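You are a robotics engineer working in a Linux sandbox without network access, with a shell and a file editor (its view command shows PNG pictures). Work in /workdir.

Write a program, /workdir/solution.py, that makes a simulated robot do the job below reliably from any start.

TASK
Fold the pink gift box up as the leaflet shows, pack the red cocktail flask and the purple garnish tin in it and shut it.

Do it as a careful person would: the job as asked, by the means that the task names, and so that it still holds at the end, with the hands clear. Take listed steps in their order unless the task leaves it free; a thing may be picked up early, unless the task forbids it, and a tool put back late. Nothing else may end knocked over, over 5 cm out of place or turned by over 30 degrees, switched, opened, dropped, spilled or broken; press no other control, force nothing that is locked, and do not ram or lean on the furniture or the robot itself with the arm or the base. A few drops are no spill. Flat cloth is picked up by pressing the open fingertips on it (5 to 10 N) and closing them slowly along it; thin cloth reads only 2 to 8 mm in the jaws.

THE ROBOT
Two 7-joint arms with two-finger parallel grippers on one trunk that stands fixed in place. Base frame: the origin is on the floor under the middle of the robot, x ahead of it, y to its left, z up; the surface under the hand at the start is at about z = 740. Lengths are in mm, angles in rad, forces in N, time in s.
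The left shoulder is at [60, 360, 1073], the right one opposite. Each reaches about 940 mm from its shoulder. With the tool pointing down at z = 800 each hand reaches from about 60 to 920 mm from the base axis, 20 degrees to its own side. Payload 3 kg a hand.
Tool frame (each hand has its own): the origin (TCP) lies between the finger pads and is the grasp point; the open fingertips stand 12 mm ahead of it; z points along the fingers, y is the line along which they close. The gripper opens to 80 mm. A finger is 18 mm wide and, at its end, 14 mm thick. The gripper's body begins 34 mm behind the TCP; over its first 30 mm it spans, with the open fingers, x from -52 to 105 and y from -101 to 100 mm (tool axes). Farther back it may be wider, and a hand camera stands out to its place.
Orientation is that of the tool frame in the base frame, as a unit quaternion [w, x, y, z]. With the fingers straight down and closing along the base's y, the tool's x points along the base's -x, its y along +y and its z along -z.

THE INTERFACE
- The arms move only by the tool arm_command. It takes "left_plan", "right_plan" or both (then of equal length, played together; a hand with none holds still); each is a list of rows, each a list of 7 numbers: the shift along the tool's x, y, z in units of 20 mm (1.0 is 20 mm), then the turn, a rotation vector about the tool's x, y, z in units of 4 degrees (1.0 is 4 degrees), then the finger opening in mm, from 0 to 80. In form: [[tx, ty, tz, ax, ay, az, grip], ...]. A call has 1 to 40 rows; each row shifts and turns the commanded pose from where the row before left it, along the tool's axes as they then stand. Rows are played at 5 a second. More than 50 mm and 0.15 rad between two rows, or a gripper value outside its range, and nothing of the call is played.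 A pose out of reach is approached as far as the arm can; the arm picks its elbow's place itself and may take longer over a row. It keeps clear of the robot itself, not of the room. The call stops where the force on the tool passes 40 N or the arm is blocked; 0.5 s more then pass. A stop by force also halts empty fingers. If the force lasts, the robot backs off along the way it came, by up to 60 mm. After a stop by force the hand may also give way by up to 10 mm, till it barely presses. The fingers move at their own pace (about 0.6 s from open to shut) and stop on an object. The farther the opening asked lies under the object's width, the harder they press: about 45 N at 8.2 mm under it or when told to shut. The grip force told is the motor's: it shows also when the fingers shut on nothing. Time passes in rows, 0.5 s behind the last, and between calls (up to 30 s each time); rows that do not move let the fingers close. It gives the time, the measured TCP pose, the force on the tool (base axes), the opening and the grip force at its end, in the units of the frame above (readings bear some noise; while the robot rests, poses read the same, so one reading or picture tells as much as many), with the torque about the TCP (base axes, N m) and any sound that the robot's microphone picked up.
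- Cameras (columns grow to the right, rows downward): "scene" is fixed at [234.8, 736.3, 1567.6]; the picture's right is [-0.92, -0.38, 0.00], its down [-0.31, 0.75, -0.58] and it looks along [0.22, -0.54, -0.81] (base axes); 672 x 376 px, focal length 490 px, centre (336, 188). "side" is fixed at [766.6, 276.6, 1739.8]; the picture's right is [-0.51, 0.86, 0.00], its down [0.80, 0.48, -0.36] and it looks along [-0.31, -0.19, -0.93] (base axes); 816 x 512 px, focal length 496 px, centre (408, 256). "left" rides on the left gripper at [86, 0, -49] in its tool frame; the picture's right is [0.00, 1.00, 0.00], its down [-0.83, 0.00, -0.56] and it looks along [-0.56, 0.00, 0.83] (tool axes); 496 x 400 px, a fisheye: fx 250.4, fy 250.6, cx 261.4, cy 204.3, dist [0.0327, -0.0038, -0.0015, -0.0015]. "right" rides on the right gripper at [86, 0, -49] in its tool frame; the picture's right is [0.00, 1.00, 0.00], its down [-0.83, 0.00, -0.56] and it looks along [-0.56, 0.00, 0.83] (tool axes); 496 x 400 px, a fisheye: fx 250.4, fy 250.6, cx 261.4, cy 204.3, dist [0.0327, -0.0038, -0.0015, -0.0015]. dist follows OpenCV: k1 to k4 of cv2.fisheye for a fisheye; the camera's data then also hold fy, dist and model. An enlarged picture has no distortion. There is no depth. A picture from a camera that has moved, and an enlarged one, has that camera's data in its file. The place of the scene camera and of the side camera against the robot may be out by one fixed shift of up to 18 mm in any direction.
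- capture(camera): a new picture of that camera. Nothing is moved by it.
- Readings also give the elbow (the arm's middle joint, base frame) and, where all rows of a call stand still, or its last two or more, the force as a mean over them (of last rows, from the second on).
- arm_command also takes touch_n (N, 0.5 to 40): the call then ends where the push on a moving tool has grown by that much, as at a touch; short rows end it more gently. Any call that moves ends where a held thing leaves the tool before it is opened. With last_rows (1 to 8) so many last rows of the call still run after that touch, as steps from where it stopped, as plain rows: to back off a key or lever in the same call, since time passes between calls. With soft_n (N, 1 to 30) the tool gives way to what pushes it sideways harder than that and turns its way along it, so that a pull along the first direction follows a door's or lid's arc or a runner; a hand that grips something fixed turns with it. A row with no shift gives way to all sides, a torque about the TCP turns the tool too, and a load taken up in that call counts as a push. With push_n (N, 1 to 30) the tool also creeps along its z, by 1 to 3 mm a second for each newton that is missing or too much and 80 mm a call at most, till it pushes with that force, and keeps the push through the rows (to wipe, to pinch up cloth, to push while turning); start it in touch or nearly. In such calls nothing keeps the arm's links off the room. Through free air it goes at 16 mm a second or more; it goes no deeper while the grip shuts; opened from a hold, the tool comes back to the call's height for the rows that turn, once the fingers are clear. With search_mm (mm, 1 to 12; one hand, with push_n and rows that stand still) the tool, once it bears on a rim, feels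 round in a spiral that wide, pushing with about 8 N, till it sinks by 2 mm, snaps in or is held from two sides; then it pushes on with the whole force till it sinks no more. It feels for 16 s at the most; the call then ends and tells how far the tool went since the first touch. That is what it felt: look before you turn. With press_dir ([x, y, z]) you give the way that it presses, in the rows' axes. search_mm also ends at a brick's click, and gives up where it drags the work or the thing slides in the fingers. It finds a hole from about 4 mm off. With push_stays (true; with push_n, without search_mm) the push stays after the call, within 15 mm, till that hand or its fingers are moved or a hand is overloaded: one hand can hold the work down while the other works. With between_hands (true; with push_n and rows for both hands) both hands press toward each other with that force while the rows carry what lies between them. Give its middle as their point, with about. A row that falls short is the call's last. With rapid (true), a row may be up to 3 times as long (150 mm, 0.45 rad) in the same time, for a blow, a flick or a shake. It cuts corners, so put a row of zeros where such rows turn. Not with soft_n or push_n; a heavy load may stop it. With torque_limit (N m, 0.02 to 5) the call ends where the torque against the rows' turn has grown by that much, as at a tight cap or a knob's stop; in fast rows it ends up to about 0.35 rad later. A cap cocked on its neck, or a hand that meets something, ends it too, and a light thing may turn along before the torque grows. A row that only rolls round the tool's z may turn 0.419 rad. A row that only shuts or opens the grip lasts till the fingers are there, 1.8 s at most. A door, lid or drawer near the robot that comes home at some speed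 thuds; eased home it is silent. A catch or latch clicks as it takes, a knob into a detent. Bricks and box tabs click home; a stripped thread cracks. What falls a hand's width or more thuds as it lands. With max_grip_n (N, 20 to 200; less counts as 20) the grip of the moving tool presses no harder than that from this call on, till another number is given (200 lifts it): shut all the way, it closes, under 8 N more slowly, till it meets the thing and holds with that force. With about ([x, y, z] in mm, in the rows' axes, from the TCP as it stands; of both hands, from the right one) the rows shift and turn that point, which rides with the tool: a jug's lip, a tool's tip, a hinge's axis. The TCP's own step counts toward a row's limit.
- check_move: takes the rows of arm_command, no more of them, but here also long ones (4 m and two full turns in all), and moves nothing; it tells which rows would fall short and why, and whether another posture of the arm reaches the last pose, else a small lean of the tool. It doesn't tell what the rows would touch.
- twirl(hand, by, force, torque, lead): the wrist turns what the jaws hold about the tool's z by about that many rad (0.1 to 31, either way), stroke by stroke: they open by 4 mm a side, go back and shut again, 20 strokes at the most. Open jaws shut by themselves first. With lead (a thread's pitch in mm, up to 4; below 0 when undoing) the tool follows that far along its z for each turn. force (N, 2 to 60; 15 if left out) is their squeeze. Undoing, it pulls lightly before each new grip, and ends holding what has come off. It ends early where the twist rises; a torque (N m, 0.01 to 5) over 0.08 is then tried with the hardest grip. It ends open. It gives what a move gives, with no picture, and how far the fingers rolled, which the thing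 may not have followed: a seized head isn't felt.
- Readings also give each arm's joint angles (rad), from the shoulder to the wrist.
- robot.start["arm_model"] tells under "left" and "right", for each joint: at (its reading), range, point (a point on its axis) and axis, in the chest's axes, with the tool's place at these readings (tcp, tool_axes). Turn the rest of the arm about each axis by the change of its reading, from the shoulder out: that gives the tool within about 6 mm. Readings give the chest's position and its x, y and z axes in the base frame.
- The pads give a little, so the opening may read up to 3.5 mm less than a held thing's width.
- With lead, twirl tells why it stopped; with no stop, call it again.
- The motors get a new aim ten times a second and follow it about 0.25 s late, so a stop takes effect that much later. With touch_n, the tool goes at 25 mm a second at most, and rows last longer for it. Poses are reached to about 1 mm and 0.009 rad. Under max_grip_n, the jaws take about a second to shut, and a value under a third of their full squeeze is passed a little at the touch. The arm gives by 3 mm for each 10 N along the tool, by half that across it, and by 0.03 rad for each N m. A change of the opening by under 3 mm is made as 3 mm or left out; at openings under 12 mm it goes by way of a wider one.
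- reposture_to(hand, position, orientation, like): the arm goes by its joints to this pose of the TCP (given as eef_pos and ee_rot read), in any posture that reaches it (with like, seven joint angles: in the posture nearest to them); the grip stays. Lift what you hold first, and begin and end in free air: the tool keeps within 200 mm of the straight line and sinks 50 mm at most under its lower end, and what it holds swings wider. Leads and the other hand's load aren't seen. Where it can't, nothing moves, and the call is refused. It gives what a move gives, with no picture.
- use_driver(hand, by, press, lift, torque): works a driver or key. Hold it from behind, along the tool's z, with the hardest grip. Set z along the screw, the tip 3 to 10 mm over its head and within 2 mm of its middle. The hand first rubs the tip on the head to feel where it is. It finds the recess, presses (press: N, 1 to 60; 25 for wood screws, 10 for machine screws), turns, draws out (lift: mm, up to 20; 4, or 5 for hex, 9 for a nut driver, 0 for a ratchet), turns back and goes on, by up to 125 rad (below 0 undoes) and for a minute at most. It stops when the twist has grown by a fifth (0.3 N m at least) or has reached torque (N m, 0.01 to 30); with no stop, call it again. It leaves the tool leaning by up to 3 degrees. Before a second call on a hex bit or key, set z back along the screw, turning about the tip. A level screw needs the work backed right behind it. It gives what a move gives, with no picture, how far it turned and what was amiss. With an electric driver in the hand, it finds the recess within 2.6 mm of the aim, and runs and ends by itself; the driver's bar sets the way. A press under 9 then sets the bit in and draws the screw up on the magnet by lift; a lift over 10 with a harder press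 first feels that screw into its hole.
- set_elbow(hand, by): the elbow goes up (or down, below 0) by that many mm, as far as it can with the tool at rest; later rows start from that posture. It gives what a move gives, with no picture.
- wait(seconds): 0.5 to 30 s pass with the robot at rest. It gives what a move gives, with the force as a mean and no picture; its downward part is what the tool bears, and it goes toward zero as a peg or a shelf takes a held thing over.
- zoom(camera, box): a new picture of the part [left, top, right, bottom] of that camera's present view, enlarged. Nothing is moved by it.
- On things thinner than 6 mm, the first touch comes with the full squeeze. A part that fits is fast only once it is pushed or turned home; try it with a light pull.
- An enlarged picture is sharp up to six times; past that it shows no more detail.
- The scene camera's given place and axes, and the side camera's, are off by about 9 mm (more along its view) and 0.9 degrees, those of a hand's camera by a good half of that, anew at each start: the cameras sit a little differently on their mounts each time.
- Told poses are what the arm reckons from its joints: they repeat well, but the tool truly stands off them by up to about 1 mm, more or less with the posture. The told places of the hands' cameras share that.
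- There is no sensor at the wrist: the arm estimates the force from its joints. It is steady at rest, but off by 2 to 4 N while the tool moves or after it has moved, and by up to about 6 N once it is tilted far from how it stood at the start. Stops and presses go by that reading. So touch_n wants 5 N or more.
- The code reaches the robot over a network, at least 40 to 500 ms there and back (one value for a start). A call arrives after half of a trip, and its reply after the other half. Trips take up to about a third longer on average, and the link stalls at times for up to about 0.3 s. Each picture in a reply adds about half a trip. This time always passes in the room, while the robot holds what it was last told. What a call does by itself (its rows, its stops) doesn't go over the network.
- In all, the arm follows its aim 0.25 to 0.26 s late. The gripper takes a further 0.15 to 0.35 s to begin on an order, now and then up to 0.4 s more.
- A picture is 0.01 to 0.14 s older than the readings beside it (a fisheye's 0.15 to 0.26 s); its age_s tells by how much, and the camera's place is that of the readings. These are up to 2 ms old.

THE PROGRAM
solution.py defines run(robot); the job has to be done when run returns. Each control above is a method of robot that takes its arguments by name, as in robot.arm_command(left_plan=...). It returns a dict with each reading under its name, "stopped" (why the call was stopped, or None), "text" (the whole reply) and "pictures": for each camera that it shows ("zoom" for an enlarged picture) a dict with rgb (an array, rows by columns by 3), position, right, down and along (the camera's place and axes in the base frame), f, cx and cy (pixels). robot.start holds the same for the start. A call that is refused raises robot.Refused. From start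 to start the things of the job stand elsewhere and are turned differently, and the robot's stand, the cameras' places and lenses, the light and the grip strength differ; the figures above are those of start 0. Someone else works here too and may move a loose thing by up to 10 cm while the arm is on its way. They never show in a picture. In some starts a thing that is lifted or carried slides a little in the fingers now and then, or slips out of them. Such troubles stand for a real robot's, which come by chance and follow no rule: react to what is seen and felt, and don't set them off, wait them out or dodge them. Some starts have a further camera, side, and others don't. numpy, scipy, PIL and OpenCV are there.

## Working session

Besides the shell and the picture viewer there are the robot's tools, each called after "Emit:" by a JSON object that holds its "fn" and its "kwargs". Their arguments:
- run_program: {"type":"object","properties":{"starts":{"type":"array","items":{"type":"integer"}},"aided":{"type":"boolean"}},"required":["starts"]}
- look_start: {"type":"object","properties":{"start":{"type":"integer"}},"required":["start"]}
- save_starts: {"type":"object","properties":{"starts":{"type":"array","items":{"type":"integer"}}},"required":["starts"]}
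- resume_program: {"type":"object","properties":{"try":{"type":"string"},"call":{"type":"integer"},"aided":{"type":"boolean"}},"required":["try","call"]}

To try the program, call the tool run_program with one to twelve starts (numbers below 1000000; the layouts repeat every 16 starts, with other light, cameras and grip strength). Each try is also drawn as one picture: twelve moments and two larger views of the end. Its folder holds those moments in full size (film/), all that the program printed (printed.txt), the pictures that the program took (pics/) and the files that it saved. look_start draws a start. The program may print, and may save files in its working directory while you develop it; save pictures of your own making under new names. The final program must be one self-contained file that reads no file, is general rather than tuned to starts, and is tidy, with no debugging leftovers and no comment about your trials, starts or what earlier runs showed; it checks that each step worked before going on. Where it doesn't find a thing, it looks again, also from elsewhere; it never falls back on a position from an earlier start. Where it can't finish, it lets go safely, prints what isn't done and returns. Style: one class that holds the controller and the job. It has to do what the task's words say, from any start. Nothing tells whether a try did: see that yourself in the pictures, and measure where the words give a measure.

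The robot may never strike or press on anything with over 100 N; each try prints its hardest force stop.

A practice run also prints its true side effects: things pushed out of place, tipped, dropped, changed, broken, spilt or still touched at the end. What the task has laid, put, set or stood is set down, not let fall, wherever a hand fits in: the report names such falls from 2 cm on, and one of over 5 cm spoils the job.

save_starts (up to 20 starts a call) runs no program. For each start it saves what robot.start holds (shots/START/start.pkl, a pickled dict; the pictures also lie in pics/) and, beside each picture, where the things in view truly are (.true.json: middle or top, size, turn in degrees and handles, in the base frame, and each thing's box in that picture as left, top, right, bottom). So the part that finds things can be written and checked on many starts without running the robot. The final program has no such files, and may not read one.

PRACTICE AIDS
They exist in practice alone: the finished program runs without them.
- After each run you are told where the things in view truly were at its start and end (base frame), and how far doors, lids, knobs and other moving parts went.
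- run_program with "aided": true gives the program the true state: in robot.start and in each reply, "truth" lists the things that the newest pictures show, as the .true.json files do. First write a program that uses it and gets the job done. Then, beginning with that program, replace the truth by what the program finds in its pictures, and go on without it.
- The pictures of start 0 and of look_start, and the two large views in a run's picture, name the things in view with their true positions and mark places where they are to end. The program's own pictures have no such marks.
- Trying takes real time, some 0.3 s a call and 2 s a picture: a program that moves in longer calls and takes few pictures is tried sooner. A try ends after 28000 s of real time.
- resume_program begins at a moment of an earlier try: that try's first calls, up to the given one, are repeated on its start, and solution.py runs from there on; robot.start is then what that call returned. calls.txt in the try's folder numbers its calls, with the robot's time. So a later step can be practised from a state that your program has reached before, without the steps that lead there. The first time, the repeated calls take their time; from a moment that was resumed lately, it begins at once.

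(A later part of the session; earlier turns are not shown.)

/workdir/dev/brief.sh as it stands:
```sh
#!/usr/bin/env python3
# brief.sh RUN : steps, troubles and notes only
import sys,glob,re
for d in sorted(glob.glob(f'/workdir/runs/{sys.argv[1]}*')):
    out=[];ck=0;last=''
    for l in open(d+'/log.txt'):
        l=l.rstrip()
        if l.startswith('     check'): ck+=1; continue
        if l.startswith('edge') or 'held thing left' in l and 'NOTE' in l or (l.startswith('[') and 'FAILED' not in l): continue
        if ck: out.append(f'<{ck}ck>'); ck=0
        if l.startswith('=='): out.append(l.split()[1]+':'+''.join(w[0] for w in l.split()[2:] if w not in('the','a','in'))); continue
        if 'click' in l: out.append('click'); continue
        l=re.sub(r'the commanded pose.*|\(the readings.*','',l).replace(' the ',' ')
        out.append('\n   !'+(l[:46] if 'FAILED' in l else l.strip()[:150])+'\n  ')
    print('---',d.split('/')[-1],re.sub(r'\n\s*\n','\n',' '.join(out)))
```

```bash
cd /workdir && cp -r src keep/src_073 && python3 dev/brief.sh 073 2>&1 | head -150
```

```text
--- 073_start32 #0:st #20:mr #61:rns <1ck> #87:rfs <1ck> #130:ssu #175:ffe #193:ffe #203:fbe #229:fbe #238:rfw #266:lfw click #305:mr #315:rbw #348:fw #395:fw #426:ff #449:sboib #472:pfwh #479:pf #506:pt #547:sl 
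   !The box is folded, packed and shut.
   !END 1073.3 T(451,164,90) fr90 ri89 in90 ba88 li91 fl89 fe+90 be+90 fe-90 be-90
  
--- 073_start44 #0:st #26:rns #62:rfs #103:ssu #148:ffe #186:ffe #195:fbe #223:fbe #232:rfw #258:lfw click #298:mr #306:rbw #333:fw #381:fw #413:ff #435:sboib #458:pfwh #465:pf #496:pt #518:sl 
   !The box is folded, packed and shut.
   !END 1032.0 T(450,168,90) fr90 ri90 in90 ba88 fl87 fe+90 be+90 fe-90
  
--- 073_start84 #0:st #20:rns #50:rfs #91:ssu #136:ffe #155:ffe #163:fbe #188:fbe #196:rfw #222:lfw click #255:mr #262:rbw #288:fw #332:fw #364:ff #386:sboib #416:pfwh #424:pf #449:pt #471:sl 
   !The box is folded, packed and shut.
   !END 1067.4 T(596,175,91) fr90 ri89 in90 ba88 fl88 fe+90 be+90 fe-90
  
--- 073_start87 #0:st #26:mr #87:rns #113:rfs #156:ssu #201:ffe #220:ffe #228:fbe #252:fbe #260:rfw #286:lfw click #318:mr #325:rbw #351:fw #397:fw #430:ff #452:sboib #482:pfwh #490:pf #530:pt #552:sl 
   !The box is folded, packed and shut.
   !END 983.7 T(605,175,91) fr90 ri89 in91 ba88 li92 fl88 s+90 w+93 fe+90 be+90 fe-90 be-90
  
--- 073_start91 #0:st #20:rns #50:rfs #99:ssu #143:ffe #161:ffe #170:fbe #197:fbe #206:rfw #232:lfw click #273:mr #280:rbw #306:fw #357:fw #389:ff #418:sboib #447:pfwh #455:pf #491:pt #513:sl 
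   !The box is folded, packed and shut.
   !END 1014.2 T(500,181,91) fr90 ri89 in90 ba88 fl88 fe+90 be+90 fe-90
  
--- 073_start92 #0:st #20:rns #51:rfs #92:ssu #137:ffe #155:ffe #164:fbe #191:fbe #200:rfw #228:lfw click #267:mr #277:rbw 
   ![531] #293 raise_back r n3 0.06 FAILED T(440,1
   !NOTE #295 raise_back/step: stopped in row 15 (left hand): force on tool passed its limit at 49 N
   !raise back wall: stopped in row 15 (left hand): force on tool passed its limit at 49 N
   #370:fw #415:fw #448:ff #470:sboib #493:pfwh #501:pf #532:pt 
   !pack tin: stopped in row 2 (right hand): held thing left tool;
   #588:sl 
   !The box is folded, packed and shut.
   !END 1180.6 T(451,169,90) fr90 ri90 in89 ba88 fl88 fe+90 be+90 fe-90
  
--- 073_start93 #0:st #20:mr #61:rns #87:rfs #128:ssu #172:ffe #211:ffe #220:fbe #247:fbe #256:rfw #282:lfw click #316:mr #324:rbw #351:fw #399:fw #431:ff #453:sboib #476:pfwh #484:pf #515:pt #537:sl 
   !The box is folded, packed and shut.
   !END 1003.6 T(442,161,90) fr90 ri91 in88 ba88 fl88 fe+90 be+90 fe-90 be-89
  
--- 073_start95 #0:st #20:mr #53:rns #78:rfs #120:ssu #163:tbr #190:ffe #208:ffe #216:fbe #241:fbe #249:rfw #277:lfw click #308:mr #315:rbw #341:fw #385:fw #417:ff #439:sboib #469:pfwh #478:pf #503:pt #525:sl 
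   !The box is folded, packed and shut.
   !END 1039.4 T(606,166,89) fr90 ri90 in89 ba88 fl87 fe+90 be+90 fe-90
  
```

```bash
cd /workdir; ls keep runs | tail -60
```

```text
062_start69
062_start70
062_start71
063_start72
063_start73
063_start74
063_start75
063_start76
063_start77
063_start78
063_start79
063_start80
063_start81
063_start82
063_start83
064_start64
065_start64
066_start64
067_start32
067_start33
067_start35
067_start36
067_start37
067_start39
067_start44
067_start47
068_start32
068_start34
068_start38
068_start39
068_start40
068_start44
068_start45
068_start46
069_start84
069_start85
069_start86
069_start87
069_start88
069_start89
069_start90
069_start91
069_start92
069_start93
069_start94
069_start95
070_start87
070_start91
070_start92
070_start95
071_start95
072_start95
073_start32
073_start44
073_start84
073_start87
073_start91
073_start92
073_start93
073_start95
```

```bash
cd /workdir
python3 dev/trace.py 073_start92 277 312 -b 2>&1 | cut -c1-260; grep -h PITCH runs/073*/log.txt | cut -c1-200
```

```text
#279 510 look/travel l[345.1 -14.9 287.8] F[-2 -1  1] g80.0 r[-200.2   20.4  139.4] F[ 0 -1  0] g79.5 T(443,153,91) ri90 in90 s+89 be+82 s-89 be-82 
#282 515 approach/travel l[ 4.4 77.1 91. ] F[-1 -1  2] g35.7 r[-199.3   21.6  139.3] F[0 0 0] g79.5 fr90 fe+90 fe-90 
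#284 517 clamp/pinch_side l[-0.8 76.7 31.7] F[ 0 -1  2] g35.7 r[-200.9   21.3  139.3] F[0 0 0] g79.5  
#285 519 pinch_side/grip l[-0.8 76.8 31.5] F[ 0 -2  2] g2.7 r[-200.8   21.3  139.3] F[0 0 0] g79.5 T(445,152,91) 
#286 520 clamp/swing_side l[-0.9 75.7 31.8] F[ 0 -1  1] g2.7 r[-201.    21.4  139.3] F[0 0 0] g79.5 T(446,152,91) 
#287 522 clamp/swing_side l[-1.1 75.4 31.3] F[ 1  2 16] g2.7 d[-0.1 -1.   3.8] r[-200.9   21.5  139.4] F[0 0 0] g79.5 T(446,152,90) s+90 
#290 525 raise_back/travel l[ 1.1 76.1 31.3] F[ 1  1 13] g2.7 d[-0.3 -1.2  3.8] r[-344.1  -20.5  170.4] F[-2  1 -1] g79.5 T(446,151,91) 
#291 527 fold_back/raise_back l[ 1.2 75.8 31.1] F[ 1  2 15] g2.7 d[-0.2 -1.5  3.6] r[-345.9  -20.   170.1] F[-4  1  0] g79.5  
#292 531 fold_back/raise_back l[43.4 76.4 77.6] F[-2  0  0] g1.6 r[-345.7  -19.9  169.7] F[-3  1 -2] g79.5 T(440,196,91) 
#294 534 fold_back/raise_back l[43.6 76.7 77.5] F[-2  0  1] g1.5 r[-345.3  -20.1  169.3] F[-2 -1  0] g79.5  
#295 538 fold_back/raise_back l[ 9.1 73.3 50.8] F[-1 -1  1] g1.9 d[ 9.3 -3.9 23. ] r[-346.8  -20.2  169.5] F[-2  1 -1] g79.5 T(448,166,91) s+91 stopped in row 15 (left hand): the force on the tool passed its limit at 49 N (the readings are from after the stop)
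#296 539 release/let_go l[ 9.4 72.8 50.5] F[-1 -1  2] g1.9 r[-345.5  -19.9  169.6] F[-2  1 -1] g79.5  
#297 541 let_go/grip l[ 9.3 72.9 50.5] F[-1 -1  1] g35.9 r[-345.5  -19.9  169.6] F[-2  0 -1] g79.5 T(449,166,91) ri89 
#298 543 release/let_go l[ 43.   73.7 144.3] F[-1  0  0] g35.9 r[-345.7  -20.2  169.4] F[-3 -1  0] g79.5  
#299 544 travel/straighten l[ 42.8  73.8 144.3] F[0 1 0] g35.9 r[-345.6  -19.9  169.6] F[-2 -1  0] g79.5  
#300 546 travel/straighten l[ 42.8  73.8 144.3] F[0 1 0] g35.9 r[-345.6  -19.9  169.6] F[-2 -1  0] g79.5  
#301 547 travel/straighten l[ 42.8  73.8 144.3] F[0 1 0] g35.9 r[-345.6  -19.9  169.6] F[-2 -1  0] g79.5  
#302 548 travel/straighten l[ 42.8  73.8 144.3] F[0 1 0] g35.9 r[-345.6  -19.9  169.6] F[-2 -1  0] g79.5  
#303 549 travel/straighten l[ 42.8  73.8 144.3] F[0 1 0] g35.9 r[-345.6  -19.9  169.6] F[-2 -1  0] g79.5  
#304 551 travel/straighten l[ 42.8  73.8 144.3] F[0 0 0] g35.9 r[-345.6  -19.9  169.6] F[-2 -1  0] g79.5  
#305 552 travel/straighten l[ 42.8  73.8 144.3] F[0 1 0] g35.9 r[-345.6  -19.9  169.6] F[-2 -1  0] g79.5  
#307 556 park/travel l[ 42.8  73.9 144.2] F[0 1 1] g35.9 r[-322.6    8.8  287.9] F[0 1 0] g79.5  
#308 557 travel/straighten l[ 42.6  74.1 144.3] F[0 0 1] g35.9 r[-322.6    8.8  287.9] F[0 1 0] g79.5  
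#309 559 travel/straighten l[ 42.7  73.8 144. ] F[-1  1  1] g35.9 r[-322.6    8.8  287.9] F[0 0 0] g79.5  
#310 560 travel/straighten l[ 42.4  74.1 144.1] F[-1  0  1] g35.9 r[-322.9    8.8  287.9] F[-1  0 -1] g79.5  
#311 561 travel/straighten l[ 42.9  73.9 143.9] F[-1  0  0] g35.9 r[-322.6    8.8  287.9] F[-1  0 -1] g79.5  
#312 562 travel/straighten l[ 43.1  73.7 143.8] F[-1  0  0] g35.9 r[-322.4    8.7  287.9] F[0 0 0] g79.5  
[554] #331 raise_back r n131 1.00 (441,157,93) e[  0.1 -33.9   0.4] PITCH40.4 
[546] #322 raise_back r n131 1.00 (445,152,89) e[ -1.9 -33.5   0.2] PITCH40.5 
[542] #278 raise_back r n139 1.00 (596,160,90) e[ -0.9 -33.    0.2] PITCH40.2 
[522] #341 raise_back r n132 0.99 (602,162,90) e[  0.3 -31.7   0.3] PITCH40.6 
[490] #296 raise_back r n118 0.98 (500,171,91) e[  1.6 -34.5   0.3] PITCH40.7 
[631] #360 raise_back r n131 0.98 (450,153,90) e[ -1. -33.  -0.] PITCH40.5 
[537] #340 raise_back r n128 0.98 (449,149,89) e[ -1.3 -33.4  -0.2] PITCH40.3 
[568] #331 raise_back r n127 0.99 (602,158,89) e[ -0.8 -33.9   0. ] PITCH39.8 
```

```bash
cd /workdir && grep -n "def " src/e_job.py src/d_hold.py | head -100
```

```text
src/e_job.py:5:    def footprint(name, middle, heading):
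src/e_job.py:16:    def room(self, name, points):
src/e_job.py:22:    def hand_meets(place, axes, box):
src/e_job.py:33:    def hand_fits(self, name, place, axes, box):
src/e_job.py:38:    def grips(self, hand, name, middle, heading, box, lean=0, height=HIGH_GRIP):
src/e_job.py:49:    def inside(self, name, middle, heading):
src/e_job.py:54:    def at_station(self, folds):
src/e_job.py:58:    def leeway(self, name, middle, heading):
src/e_job.py:69:    def handy(self, name, middle, heading):
src/e_job.py:74:    def grasp(self, hand, name, leans=(0,), height=HIGH_GRIP):
src/e_job.py:84:    def pick(self, hand, name, leans=(0,), height=HIGH_GRIP):
src/e_job.py:107:    def haul(self, hand, name, goal, corners=()):
src/e_job.py:109:        def free(place, axes):
src/e_job.py:123:    def put(self, hand, pose, opening):
src/e_job.py:137:    def lay_down(self, hand, name, place, axes):
src/e_job.py:142:    def bring(self, hand, name, source, deliver):
src/e_job.py:151:    def free_spots(self, hand, name):
src/e_job.py:162:        def suits(spot):
src/e_job.py:175:    def set_aside(self, name):
src/e_job.py:177:        def moved(pose):
src/e_job.py:198:    def slot(self, name, sign):
src/e_job.py:214:    def pack(self, name):
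src/e_job.py:229:        def deliver():
src/e_job.py:241:    def calibration_views(self):
src/e_job.py:251:    def survey(self):
src/e_job.py:270:    def choose_station(self):
src/e_job.py:280:    def hindering(self):
src/e_job.py:285:    def awkward(self):
src/e_job.py:289:    def make_room(self):
src/e_job.py:300:    def stand_clear(self):
src/e_job.py:312:    def step(self, what, action, done=None, panels=(), tries=4):
src/e_job.py:328:    def fold_step(self, what, action, least, *panels):
src/e_job.py:332:    def prepare(self):
src/e_job.py:340:    def fold_sides(self):
src/e_job.py:346:    def fold_ears(self):
src/e_job.py:352:    def fold_front(self):
src/e_job.py:356:    def fold_back(self):
src/e_job.py:367:    def pack_things(self):
src/e_job.py:372:    def shut_box(self):
src/e_job.py:376:    def run(self):
src/e_job.py:395:def run(robot):
src/d_hold.py:3:    def press(self, hand, spot, azimuth, lean, opening, level=2.8):
src/d_hold.py:5:        def above(height):
src/d_hold.py:25:    def pinch_side(self, hand, u, azimuth, radius=47.0, lean=0.0):
src/d_hold.py:27:        def goal(back):
src/d_hold.py:39:    def swing_side(self, hand, u, azimuth, first, last, radius=47.0, lean=0.0):
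src/d_hold.py:45:    def clamp(self, hand, hold=None):
src/d_hold.py:57:    def carry(self, hand, centre, goal, degrees, step=15.0):
src/d_hold.py:69:    def rock(self, tipped):
src/d_hold.py:86:    def square_up(self, shift=0.0):
src/d_hold.py:88:        def askew():
src/d_hold.py:116:    def turn_round(self):
src/d_hold.py:135:    def fold(self, hand, name, crease, out, along, azimuth, length, opening, top, seconds, spread=None):
src/d_hold.py:146:        def finger(which, distance, height, roll=0.0, lead=0.0):
src/d_hold.py:152:        def bent(angle):
src/d_hold.py:177:    def prise(self, hand, finger, length, opening):
src/d_hold.py:200:    def first_holds(self):
src/d_hold.py:210:    def raise_near_side(self):
src/d_hold.py:222:    def raise_far_side(self):
src/d_hold.py:231:    def set_sides(self):
src/d_hold.py:248:    def fold_ear(self, name, su, sv):
src/d_hold.py:258:        def behind(angle, gap=0.0):
src/d_hold.py:275:    def raise_front(self):
src/d_hold.py:292:    def on_strip(self, rim, inner, radius, lean, gap=None):
src/d_hold.py:302:    def insist(action, *arguments, **options):
src/d_hold.py:309:    def squeeze(self, pose, step=4.0):
src/d_hold.py:312:    def bend_rim(self):
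src/d_hold.py:326:    def catch_strip(self):
src/d_hold.py:333:    def lock_tabs(self):
src/d_hold.py:356:    def roll_front(self):
src/d_hold.py:372:    def raise_back(self):
src/d_hold.py:379:        def held(pitch):
src/d_hold.py:382:        def behind(angle, radius, slant=37):
src/d_hold.py:418:    def hold_lid(self, v, opening):
src/d_hold.py:430:    def crease_wing(self, sv):
src/d_hold.py:441:    def crease_flap(self):
src/d_hold.py:447:    def seat_front(self):
src/d_hold.py:454:    def lid_slope(self):
src/d_hold.py:458:    def on_lid(self, slope, rear=None, lean=25.0):
src/d_hold.py:469:    def bring_lid_over(self):
src/d_hold.py:471:        def behind(slope, opening):
src/d_hold.py:496:    def lower_lid(self):
src/d_hold.py:508:    def tuck_flap(self):
src/d_hold.py:510:        def tip_at(u, z):
src/d_hold.py:513:        def on_flap(angle, radius, gap=0.0):
src/d_hold.py:529:    def shut_lid(self):
```

```bash
cd /workdir && sed -n 1,135p src/d_hold.py
```

```text
    # ------------------------------------------------------------ holding and moving the box

    def press(self, hand, spot, azimuth, lean, opening, level=2.8):
        """Press the fingertips on the card with about 25 N and leave them there."""
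        def above(height):
            return self.on_tips((*spot, level + height), azimuth, lean)
        self.approach(hand, above(70), opening)
        self.move(hand, [above(5.2)], rest=1)
        unloaded = self.force(hand)[2]
        self.move(hand, [above(-0.3)], step=1.4)
        self.holder, self.pinching = hand, False
        place, axes = self.aim[hand]
        homeward = np.array([*(SHOULDER[hand] - place[:2]), 0])
        downward = 0.28 * homeward / np.linalg.norm(homeward) - UP   # a loaded arm slides outward
        depth = 6.0
        for _ in range(3):
            self.move(hand, [(place + downward * depth, axes)], step=1.2, rest=1)
            missing = 25 - (self.force(hand)[2] - unloaded)
            if missing < 3:
                return
            depth += min(8, missing / 2)
        if missing > 12:
            raise RuntimeError('the fingers press on nothing')

    def pinch_side(self, hand, u, azimuth, radius=47.0, lean=0.0):
        """Take the near side wall between the fingers; gives the angle at which the tool stands."""
        def goal(back):
            angle = min(self.state[self.side(1)], 90.0)
            tilt = max(angle, 56.0)     # any flatter, and the hand would meet the table
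            axes = self.astride(u, azimuth, tilt, radius, lean)[1]
            return self.astride(u, azimuth, (2 * angle + tilt) / 3, radius, lean)[0] - axes[:, 2] * back, axes
        self.approach(hand, goal(60), 36)
        self.move(hand, [goal(35), goal(0)], rest=1)
        self.holder, self.pinching = hand, True
        if not 1.2 < self.grip(hand, 0) < 5:
            raise RuntimeError('the fingers missed the side wall')
        return np.clip(self.state[self.side(1)], 56, 90)

    def swing_side(self, hand, u, azimuth, first, last, radius=47.0, lean=0.0):
        """Turn the near side wall, held in the fingers, about its crease."""
        angles = np.linspace(first, last, int(abs(last - first) / 6) + 2)[1:]
        self.move(hand, [self.astride(u, azimuth, a, radius, lean) for a in angles], rest=1)
        self.state[self.side(1)] = last

    def clamp(self, hand, hold=None):
        """One hand holds the near side wall upright and down; the other is ready at its end."""
        if self.holder == hand and self.pinching:
            return
        self.release()
        self.look(OTHER[hand], self.side(1))
        u, azimuth, lean = hold or ((48, 0, 30) if hand == 'left' else (-56, 180, -20))
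        tilt = self.pinch_side(hand, u, azimuth, 42, lean)
        self.swing_side(hand, u, azimuth, tilt, 90, 42, lean)
        self.swing_side(hand, u, azimuth, 90, 90, 38, lean)
        self.observe(OTHER[hand])

    def carry(self, hand, centre, goal, degrees, step=15.0):
        """Turn the held box about a point of it while that point goes to a goal."""
        start, way = self.aim[hand], []
        for share in np.linspace(0, 1, 9 + int(abs(degrees) / 8))[1:]:
            place, axes = self.swung(start, centre, UP, degrees * share)
            way.append((place + (goal - centre) * share, axes))
        if not self.feasible((hand, way)):
            raise RuntimeError('the box cannot be taken there')
        x, y, _ = goal + rot(UP, degrees) @ (self.at(0, 0, 0) - centre)
        self.move(hand, way, step=step, turn=0.07, rest=1)
        self.state.update(x=x, y=y, yaw=(self.state['yaw'] + degrees) % 360)

    def rock(self, tipped):
        """Rock the box by its near side wall from its base onto its open lid, or back again."""
        if self.state['tipped'] == tipped:
            return
        self.release()
        self.travel('left', self.viewpoint('left'))
        self.look('right', 'back')
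        back = self.state['back'] - 2       # less what the lid sags
        past = (back + BALANCE) / 2 - 1     # let go here, it settles on the lid without bouncing back
        angles = np.linspace(0, -past - (0, 2, -2)[self.tries % 3] if tipped else back, 9)
        with self.elbow_at('left', ELBOW_OUT['left'] if tipped else -0.3):      # setting it down swings the elbow out
            self.clamp('left')
            self.move('left', [self.pitched(self.pose('left'), -END_U, angle) for angle in angles], step=7, rest=1)
            self.state['tipped'] = tipped
            self.release()
        self.look('right', 'back')

    def square_up(self, shift=0.0):
        """Slide the box by its near side wall to the place where both arms can work on it."""
        def askew():
            return 180 - 90 * self.facing - self.state['yaw'] % 360
        goal = np.array([*self.station, TABLE]) + [0, shift, 0]
        for _ in range(3):
            off = np.abs([*(goal - self.at(0, 0, 0))[:2], askew()]) / [11, 13, 4]
            if off.max() < (2 if self.state['tipped'] else 1):
                return
            self.release()
            self.rock(False)
            angle = max(self.state[self.side(1)], 56)
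            holds = [('right', -55, 180, 0), ('right', -60, 180, -15)]
            holds.insert(0 if angle > 66 else 2, ('left', 0, 0, 0))
            first = self.tries % 2 if self.state['back'] < 8 else 0     # a raised lid is in the right hand's way
            for hand, u, azimuth, lean in holds[first:] + holds[:first]:
                self.park(OTHER[hand])
                over, pinch = (self.astride(u, azimuth, angle, radius, lean) for radius in (107, 47))
                place, axes = self.swung(pinch, self.at(0, 0, 0), UP, askew())
                way = next(self.routes(hand, over, 36)) + [pinch, (place + goal - self.at(0, 0, 0), axes)]
                if self.feasible((hand, way)):
                    break
            else:
                raise RuntimeError('neither hand can bring the box to its place')
            self.pinch_side(hand, u, azimuth, lean=lean)
            self.carry(hand, self.at(0, 0, 0), goal, askew())
            self.release()
            self.look(hand, self.side(1))
        raise RuntimeError('the box does not come to its place')

    def turn_round(self):
        """Lift the blank by a side wall and turn it so that its lid lies to the right."""
        self.square_up()
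        self.release()
        self.park('right')
        tilt = self.pinch_side('left', 60, 0)
        self.swing_side('left', 60, 0, tilt, tilt - 5)
        middle = self.at(60, 0, 0)
        clear = np.array([self.edge + 40, middle[1], TABLE + 35])    # of what stands farther back
        down = np.array([self.edge + 88, self.station[1] - 60, TABLE])
        stops = [middle, middle + UP * 35, clear, clear, down + UP * 35, down + UP]
        askew = 270 - self.state['yaw']
        for start, goal, degrees in zip(stops, stops[1:], (0, askew, 180, 0, 0)):
            self.carry('left', start, goal, degrees)
        self.release()
        self.look('left', self.side(1), self.side(-1))

    # ------------------------------------------------------------ folding

    def fold(self, hand, name, crease, out, along, azimuth, length, opening, top, seconds, spread=None):
```

```bash
cd /workdir && sed -n 368,452p src/d_hold.py; sed -n 310,400p src/e_job.py
```

```text
            raise
        self.rise('left', 100)
        self.look('left', 'front')

    def raise_back(self):
        """Tip the box forward, set the fingertips behind the back wall and stand it up as the box comes down.

        A push on the lid would bend the lid's own crease instead. The wall lags
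        behind the fingers until its crease gives, so meanwhile the hand slants
        further to keep its palm off the lid.
        """
        def held(pitch):
            return self.pitched((place + UP * 4 * ramp(pitch, 0, 6), axes), END_U, pitch)

        def behind(angle, radius, slant=37):
            u, z = [-END_U, CREASE_Z] + radius * unit(180 - angle) + CARD_HALF * unit(270 - angle)
            return self.tool((u, -20, z), 180, angle - 90 - slant, spot=(-PAD_HALF, 0, TIP))
        self.release()
        self.rock(False)
        self.square_up()
        self.clamp('left', (0, 0, 5))
        place, axes = self.aim['left']
        angles = np.linspace(self.state['back'] - 3, 93, 36)
        pitches = np.interp(angles, (48, 92), (PITCH, 0))
        slants = np.interp(angles, (0, 50, 68, 93), (37, 63, 63, 38))
        right = [self.pitched(behind(angle, 46, slant), END_U, pitch)
                 for angle, slant, pitch in zip(angles, slants, pitches)]
        tipping = [held(pitch) for pitch in np.linspace(0, pitches[0], 16)]
        clear = [self.tool((-345, -20, 170), 180, lean) for lean in (-25, -75)]
        self.travel('right', clear[0])
        self.move('right', clear[1:])
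        try:
            self.move('left', tipping, rest=1)
            seen = self.fit([self.capture('right')], {**self.state, 'pitch': pitches[0]})
            if seen is None or abs(seen['pitch'] - pitches[0]) > 6:
                raise RuntimeError('the box has slipped in the fingers')
            self.move('right', right[:1], step=15, rest=1, touch_n=12)
            self.play({'left': [held(pitch) for pitch in pitches], 'right': right}, rest=1)
        except RuntimeError:    # out from under the lid first; then the box is set down, if it is still held
            self.move('right', clear[::-1], step=15)
            if self.width('left') > 1.2:
                self.move('left', tipping[cdist([self.aim['left'][0]], [pose[0] for pose in tipping]).argmin()::-1])
            raise
        self.dwell(25)
        way = [behind(*pose) for pose in ((78, 85), (65, 120), (55, 155), (45, 200))]
        self.move('right', way + clear[::-1], step=15)
        self.state['back'] = 42.0
        self.release()
        self.look('right', 'back')

    def hold_lid(self, v, opening):
        """The left hand holds the lid flat on the table; the right one is ready at its end."""
        self.release()
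        if not self.state['tipped'] and self.state['back'] < BALANCE + 5:
            self.raise_back()
        self.square_up()
        self.rock(True)
        self.look('right', end=True)
        self.press('left', (-195, v), 180, 35, opening)
        self.state['lid'] = 0.0
        self.observe('right')

    def crease_wing(self, sv):
        """Bend a wing of the lid so far that it stays upright."""
        self.hold_lid(-45 * sv, 0)
        detour = [self.tool((-370, -121, 140), 90)] if sv < 0 else []     # round the left arm
        self.move('right', detour, rest=1)
        with self.elbow_low('right') if sv < 0 else nullcontext():
            self.fold('right', part('wing', sv), (-240, sv * WING_V), (0, sv), (1, 0), 90, WING, 24, 158, 16, 29)
            self.move('right', detour, rest=1)
        self.release()
        self.look('right', part('wing', 1), part('wing', -1), end=True)

    def crease_flap(self):
        self.hold_lid(0, 60)
        self.fold('right', 'flap', (FLAP_U, 0), (-1, 0), (0, 1), 180, FLAP, 50, 90, 3)
        self.release()
        self.look('right', 'flap', end=True)

    def seat_front(self):
        """Press the inner wall down again, as handling the box lets it ride up in its slots."""
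        self.press('left', (76, 0), 90, 0, 0, level=WALL + CREASE_Z + CARD_HALF)
        self.release()

    # ------------------------------------------------------------ shutting
        self.park()

    def step(self, what, action, done=None, panels=(), tries=4):
        """Do something until the pictures show that it is done; after trouble, start from a fresh look."""
        for self.tries in range(tries):
            try:
                if done is None or not done():
                    action()
                if done is None or done():
                    return
                print(f'{what}: not done yet')
            except RuntimeError as trouble:
                print(f'{what}: {trouble}')
                self.stand_clear()
                if self.station is not None:
                    self.find_box(self.side(1), *panels)
        raise RuntimeError(f'could not {what}')

    def fold_step(self, what, action, least, *panels):
        """A step that is done once these panels stand at that angle or more."""
        self.step(what, action, lambda: all(self.state[name] >= least for name in panels), panels)

    def prepare(self):
        self.step('survey the table', self.survey)
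        for name in set(THINGS) - set(self.things):
            self.find(name)
        self.choose_station()
        if self.awkward():
            self.step('make room', self.make_room, tries=7)

    def fold_sides(self):
        self.fold_step('raise the near side', self.raise_near_side, 32, self.side(1))
        self.fold_step('raise the far side', self.raise_far_side, 32, self.side(-1))
        self.fold_step('set the sides upright', self.set_sides, 66, self.side(1), self.side(-1))
        self.step('turn the blank round', self.turn_round, lambda: self.facing > 0)

    def fold_ears(self):
        for su, kind in ((1, 'front ear'), (-1, 'back ear')):
            for sv in (-1, 1):
                name = part(kind, sv)
                self.fold_step(f'fold in a {kind}', lambda: self.fold_ear(name, su, sv), 66, name)

    def fold_front(self):
        self.fold_step('raise the front wall', self.raise_front, 30, 'front')
        self.step('lock the front wall', self.roll_front, lambda: self.clicks and self.state['front'] > 80, STRIP)

    def fold_back(self):
        self.step('make room', self.make_room, tries=7)
        self.step('raise the back wall', self.raise_back, lambda: self.state['back'] >= 30, COVER)
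        for sv in (1, -1, 1):
            name = part('wing', sv)
            self.step('fold in a wing', lambda: self.crease_wing(sv), lambda: self.state[name] >= 85, (*COVER, name))
        self.step('fold in the flap', self.crease_flap, lambda: self.state['flap'] >= 35, COVER)
        self.step('set the box on its base', lambda: self.rock(False), lambda: not self.state['tipped'], COVER)
        self.step('raise the back wall again', self.raise_back, lambda: self.state['back'] >= 30, COVER)
        self.step('press the front wall home', self.seat_front)

    def pack_things(self):
        for name in THINGS:
            self.step(f'pack the {name}', lambda: self.pack(name), lambda: self.inside(name, *self.things[name]),
                      tries=7)

    def shut_box(self):
        self.step('shut the lid', self.shut_lid, lambda: self.lid_slope() < 5 and abs(self.state['back'] - 90) < 9,
                  COVER)

    def run(self):
        """Go through the stages; whatever happens, end with the hands clear."""
        stages = [('finding the things', self.prepare), ('the sides', self.fold_sides),
                  ('the ears', self.fold_ears), ('the front wall', self.fold_front),
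                  ('the back wall and the lid', self.fold_back), ('packing', self.pack_things),
                  ('shutting the box', self.shut_box)]
        try:
            while stages:
                stages[0][1]()
                stages.pop(0)
            print('The box is folded, packed and shut.')
        except (RuntimeError, ValueError, IndexError, cv2.error) as trouble:
            print(f'Stopped: {trouble}. Not done: {", ".join(what for what, _ in stages)}.')
        try:
            self.stand_clear()
        except RuntimeError as trouble:
            print(f'The hands stay where they are: {trouble}')


def run(robot):
    GiftBoxJob(robot).run()
```

```bash
cd /workdir && grep -n "#29[0-9]" runs/073_start92/log.txt | cut -c1-300; ls runs/073_start92/pics | tail -80 | head -60; sed -n 290,300p runs/073_start92/calls.txt | cut -c1-200
```

```text
56:[531] #293 raise_back r n3 0.06 FAILED T(440,196,91) fr90 ri90 in90 s+90 fe+90 be+82 s-89 fe-90 be-82
57:  NOTE #295 raise_back/step: stopped in row 15 (left hand): the force on the tool passed its limit at 49 N (the readings are from after the stop); the commanded pose is now the measured one
442_right.json
442_right.png
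445_left.json
445_left.png
450_right.json
450_right.png
465_right.json
465_right.png
466_right.json
466_right.png
470_left.json
470_left.png
476_right.json
476_right.png
500_right.json
500_right.png
501_right.json
501_right.png
505_left.json
505_left.png
510_right.json
510_right.png
523_right.json
523_right.png
528_right.json
528_right.png
529_right.json
529_right.png
532_left.json
532_left.png
537_right.json
537_right.png
547_right.json
547_right.png
550_left.json
550_left.png
565_left.json
565_left.png
570_right.json
570_right.png
573_right.json
573_right.png
580_left.json
580_left.png
587_right.json
587_right.png
589_left.json
589_left.png
593_right.json
593_right.png
596_right.json
596_right.png
617_left.json
617_left.png
618_right.json
618_right.png
619_right.json
619_right.png
623_left.json
623_left.png
290 524.9 s arm_command
291 527.1 s arm_command
292 531.3 s arm_command
293 531.6 s capture
294 534.4 s arm_command
295 538.1 s arm_command
296 539.1 s arm_command
297 541.1 s arm_command
298 542.9 s arm_command
299 544.2 s reposture_to
300 545.5 s reposture_to
```

```bash
cd /workdir && ls runs/073_start92/pics | grep png | sed -n 40,70p | tr '\n' ' '; ls runs/073_start92/film; sed -n 54,62p runs/073_start92/log.txt | cut -c1-260
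```

```text
227_right.png 237_right.png 244_left.png 247_right.png 253_left.png 267_left.png 309_left.png 319_right.png 320_right.png 323_right.png 326_left.png 331_right.png 337_right.png 363_left.png 364_right.png 379_right.png 390_right.png 391_right.png 396_left.png 402_right.png 407_right.png 418_right.png 421_right.png 422_right.png 426_left.png 431_right.png 438_right.png 442_right.png 445_left.png 450_right.png 465_right.png 00_0s.png
01_40s.png
02_78s.png
03_138s.png
04_195s.png
05_275s.png
06_384s.png
07_527s.png
08_714s.png
09_884s.png
10_1039s.png
11_1181s.png
[515] #283 pinch_side l n113 0.96 (445,155,91) e[ 1.5  2.7 -0.6] 
[522] #288 clamp r n152 1.00 (446,153,91) e[-0.6  1.2  0.1] 
[531] #293 raise_back r n3 0.06 FAILED T(440,196,91) fr90 ri90 in90 s+90 fe+90 be+82 s-89 fe-90 be-82
  NOTE #295 raise_back/step: stopped in row 15 (left hand): the force on the tool passed its limit at 49 N (the readings are from after the stop); the commanded pose is now the measured one
raise the back wall: stopped in row 15 (left hand): the force on the tool passed its limit at 49 N (the readings are from after the stop); the commanded pose is now the measured one
[570] #319 find_box l n322 0.99 (448,168,91) e[-1.2  1.4  0.2] ba2 li-2/-0 fl-1/0 s+93/91
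[589] #333 pinch_side r n109 0.99 (449,168,91) e[-0.8  1.8  0. ] 
[603] #344 square_up r n150 1.00 (451,150,90) e[-0.7  1.   0. ] s+92/91
[603] #345 clamp r n151 1.00 (451,150,90) e[-0.7  1.   0. ] s+92/91
```

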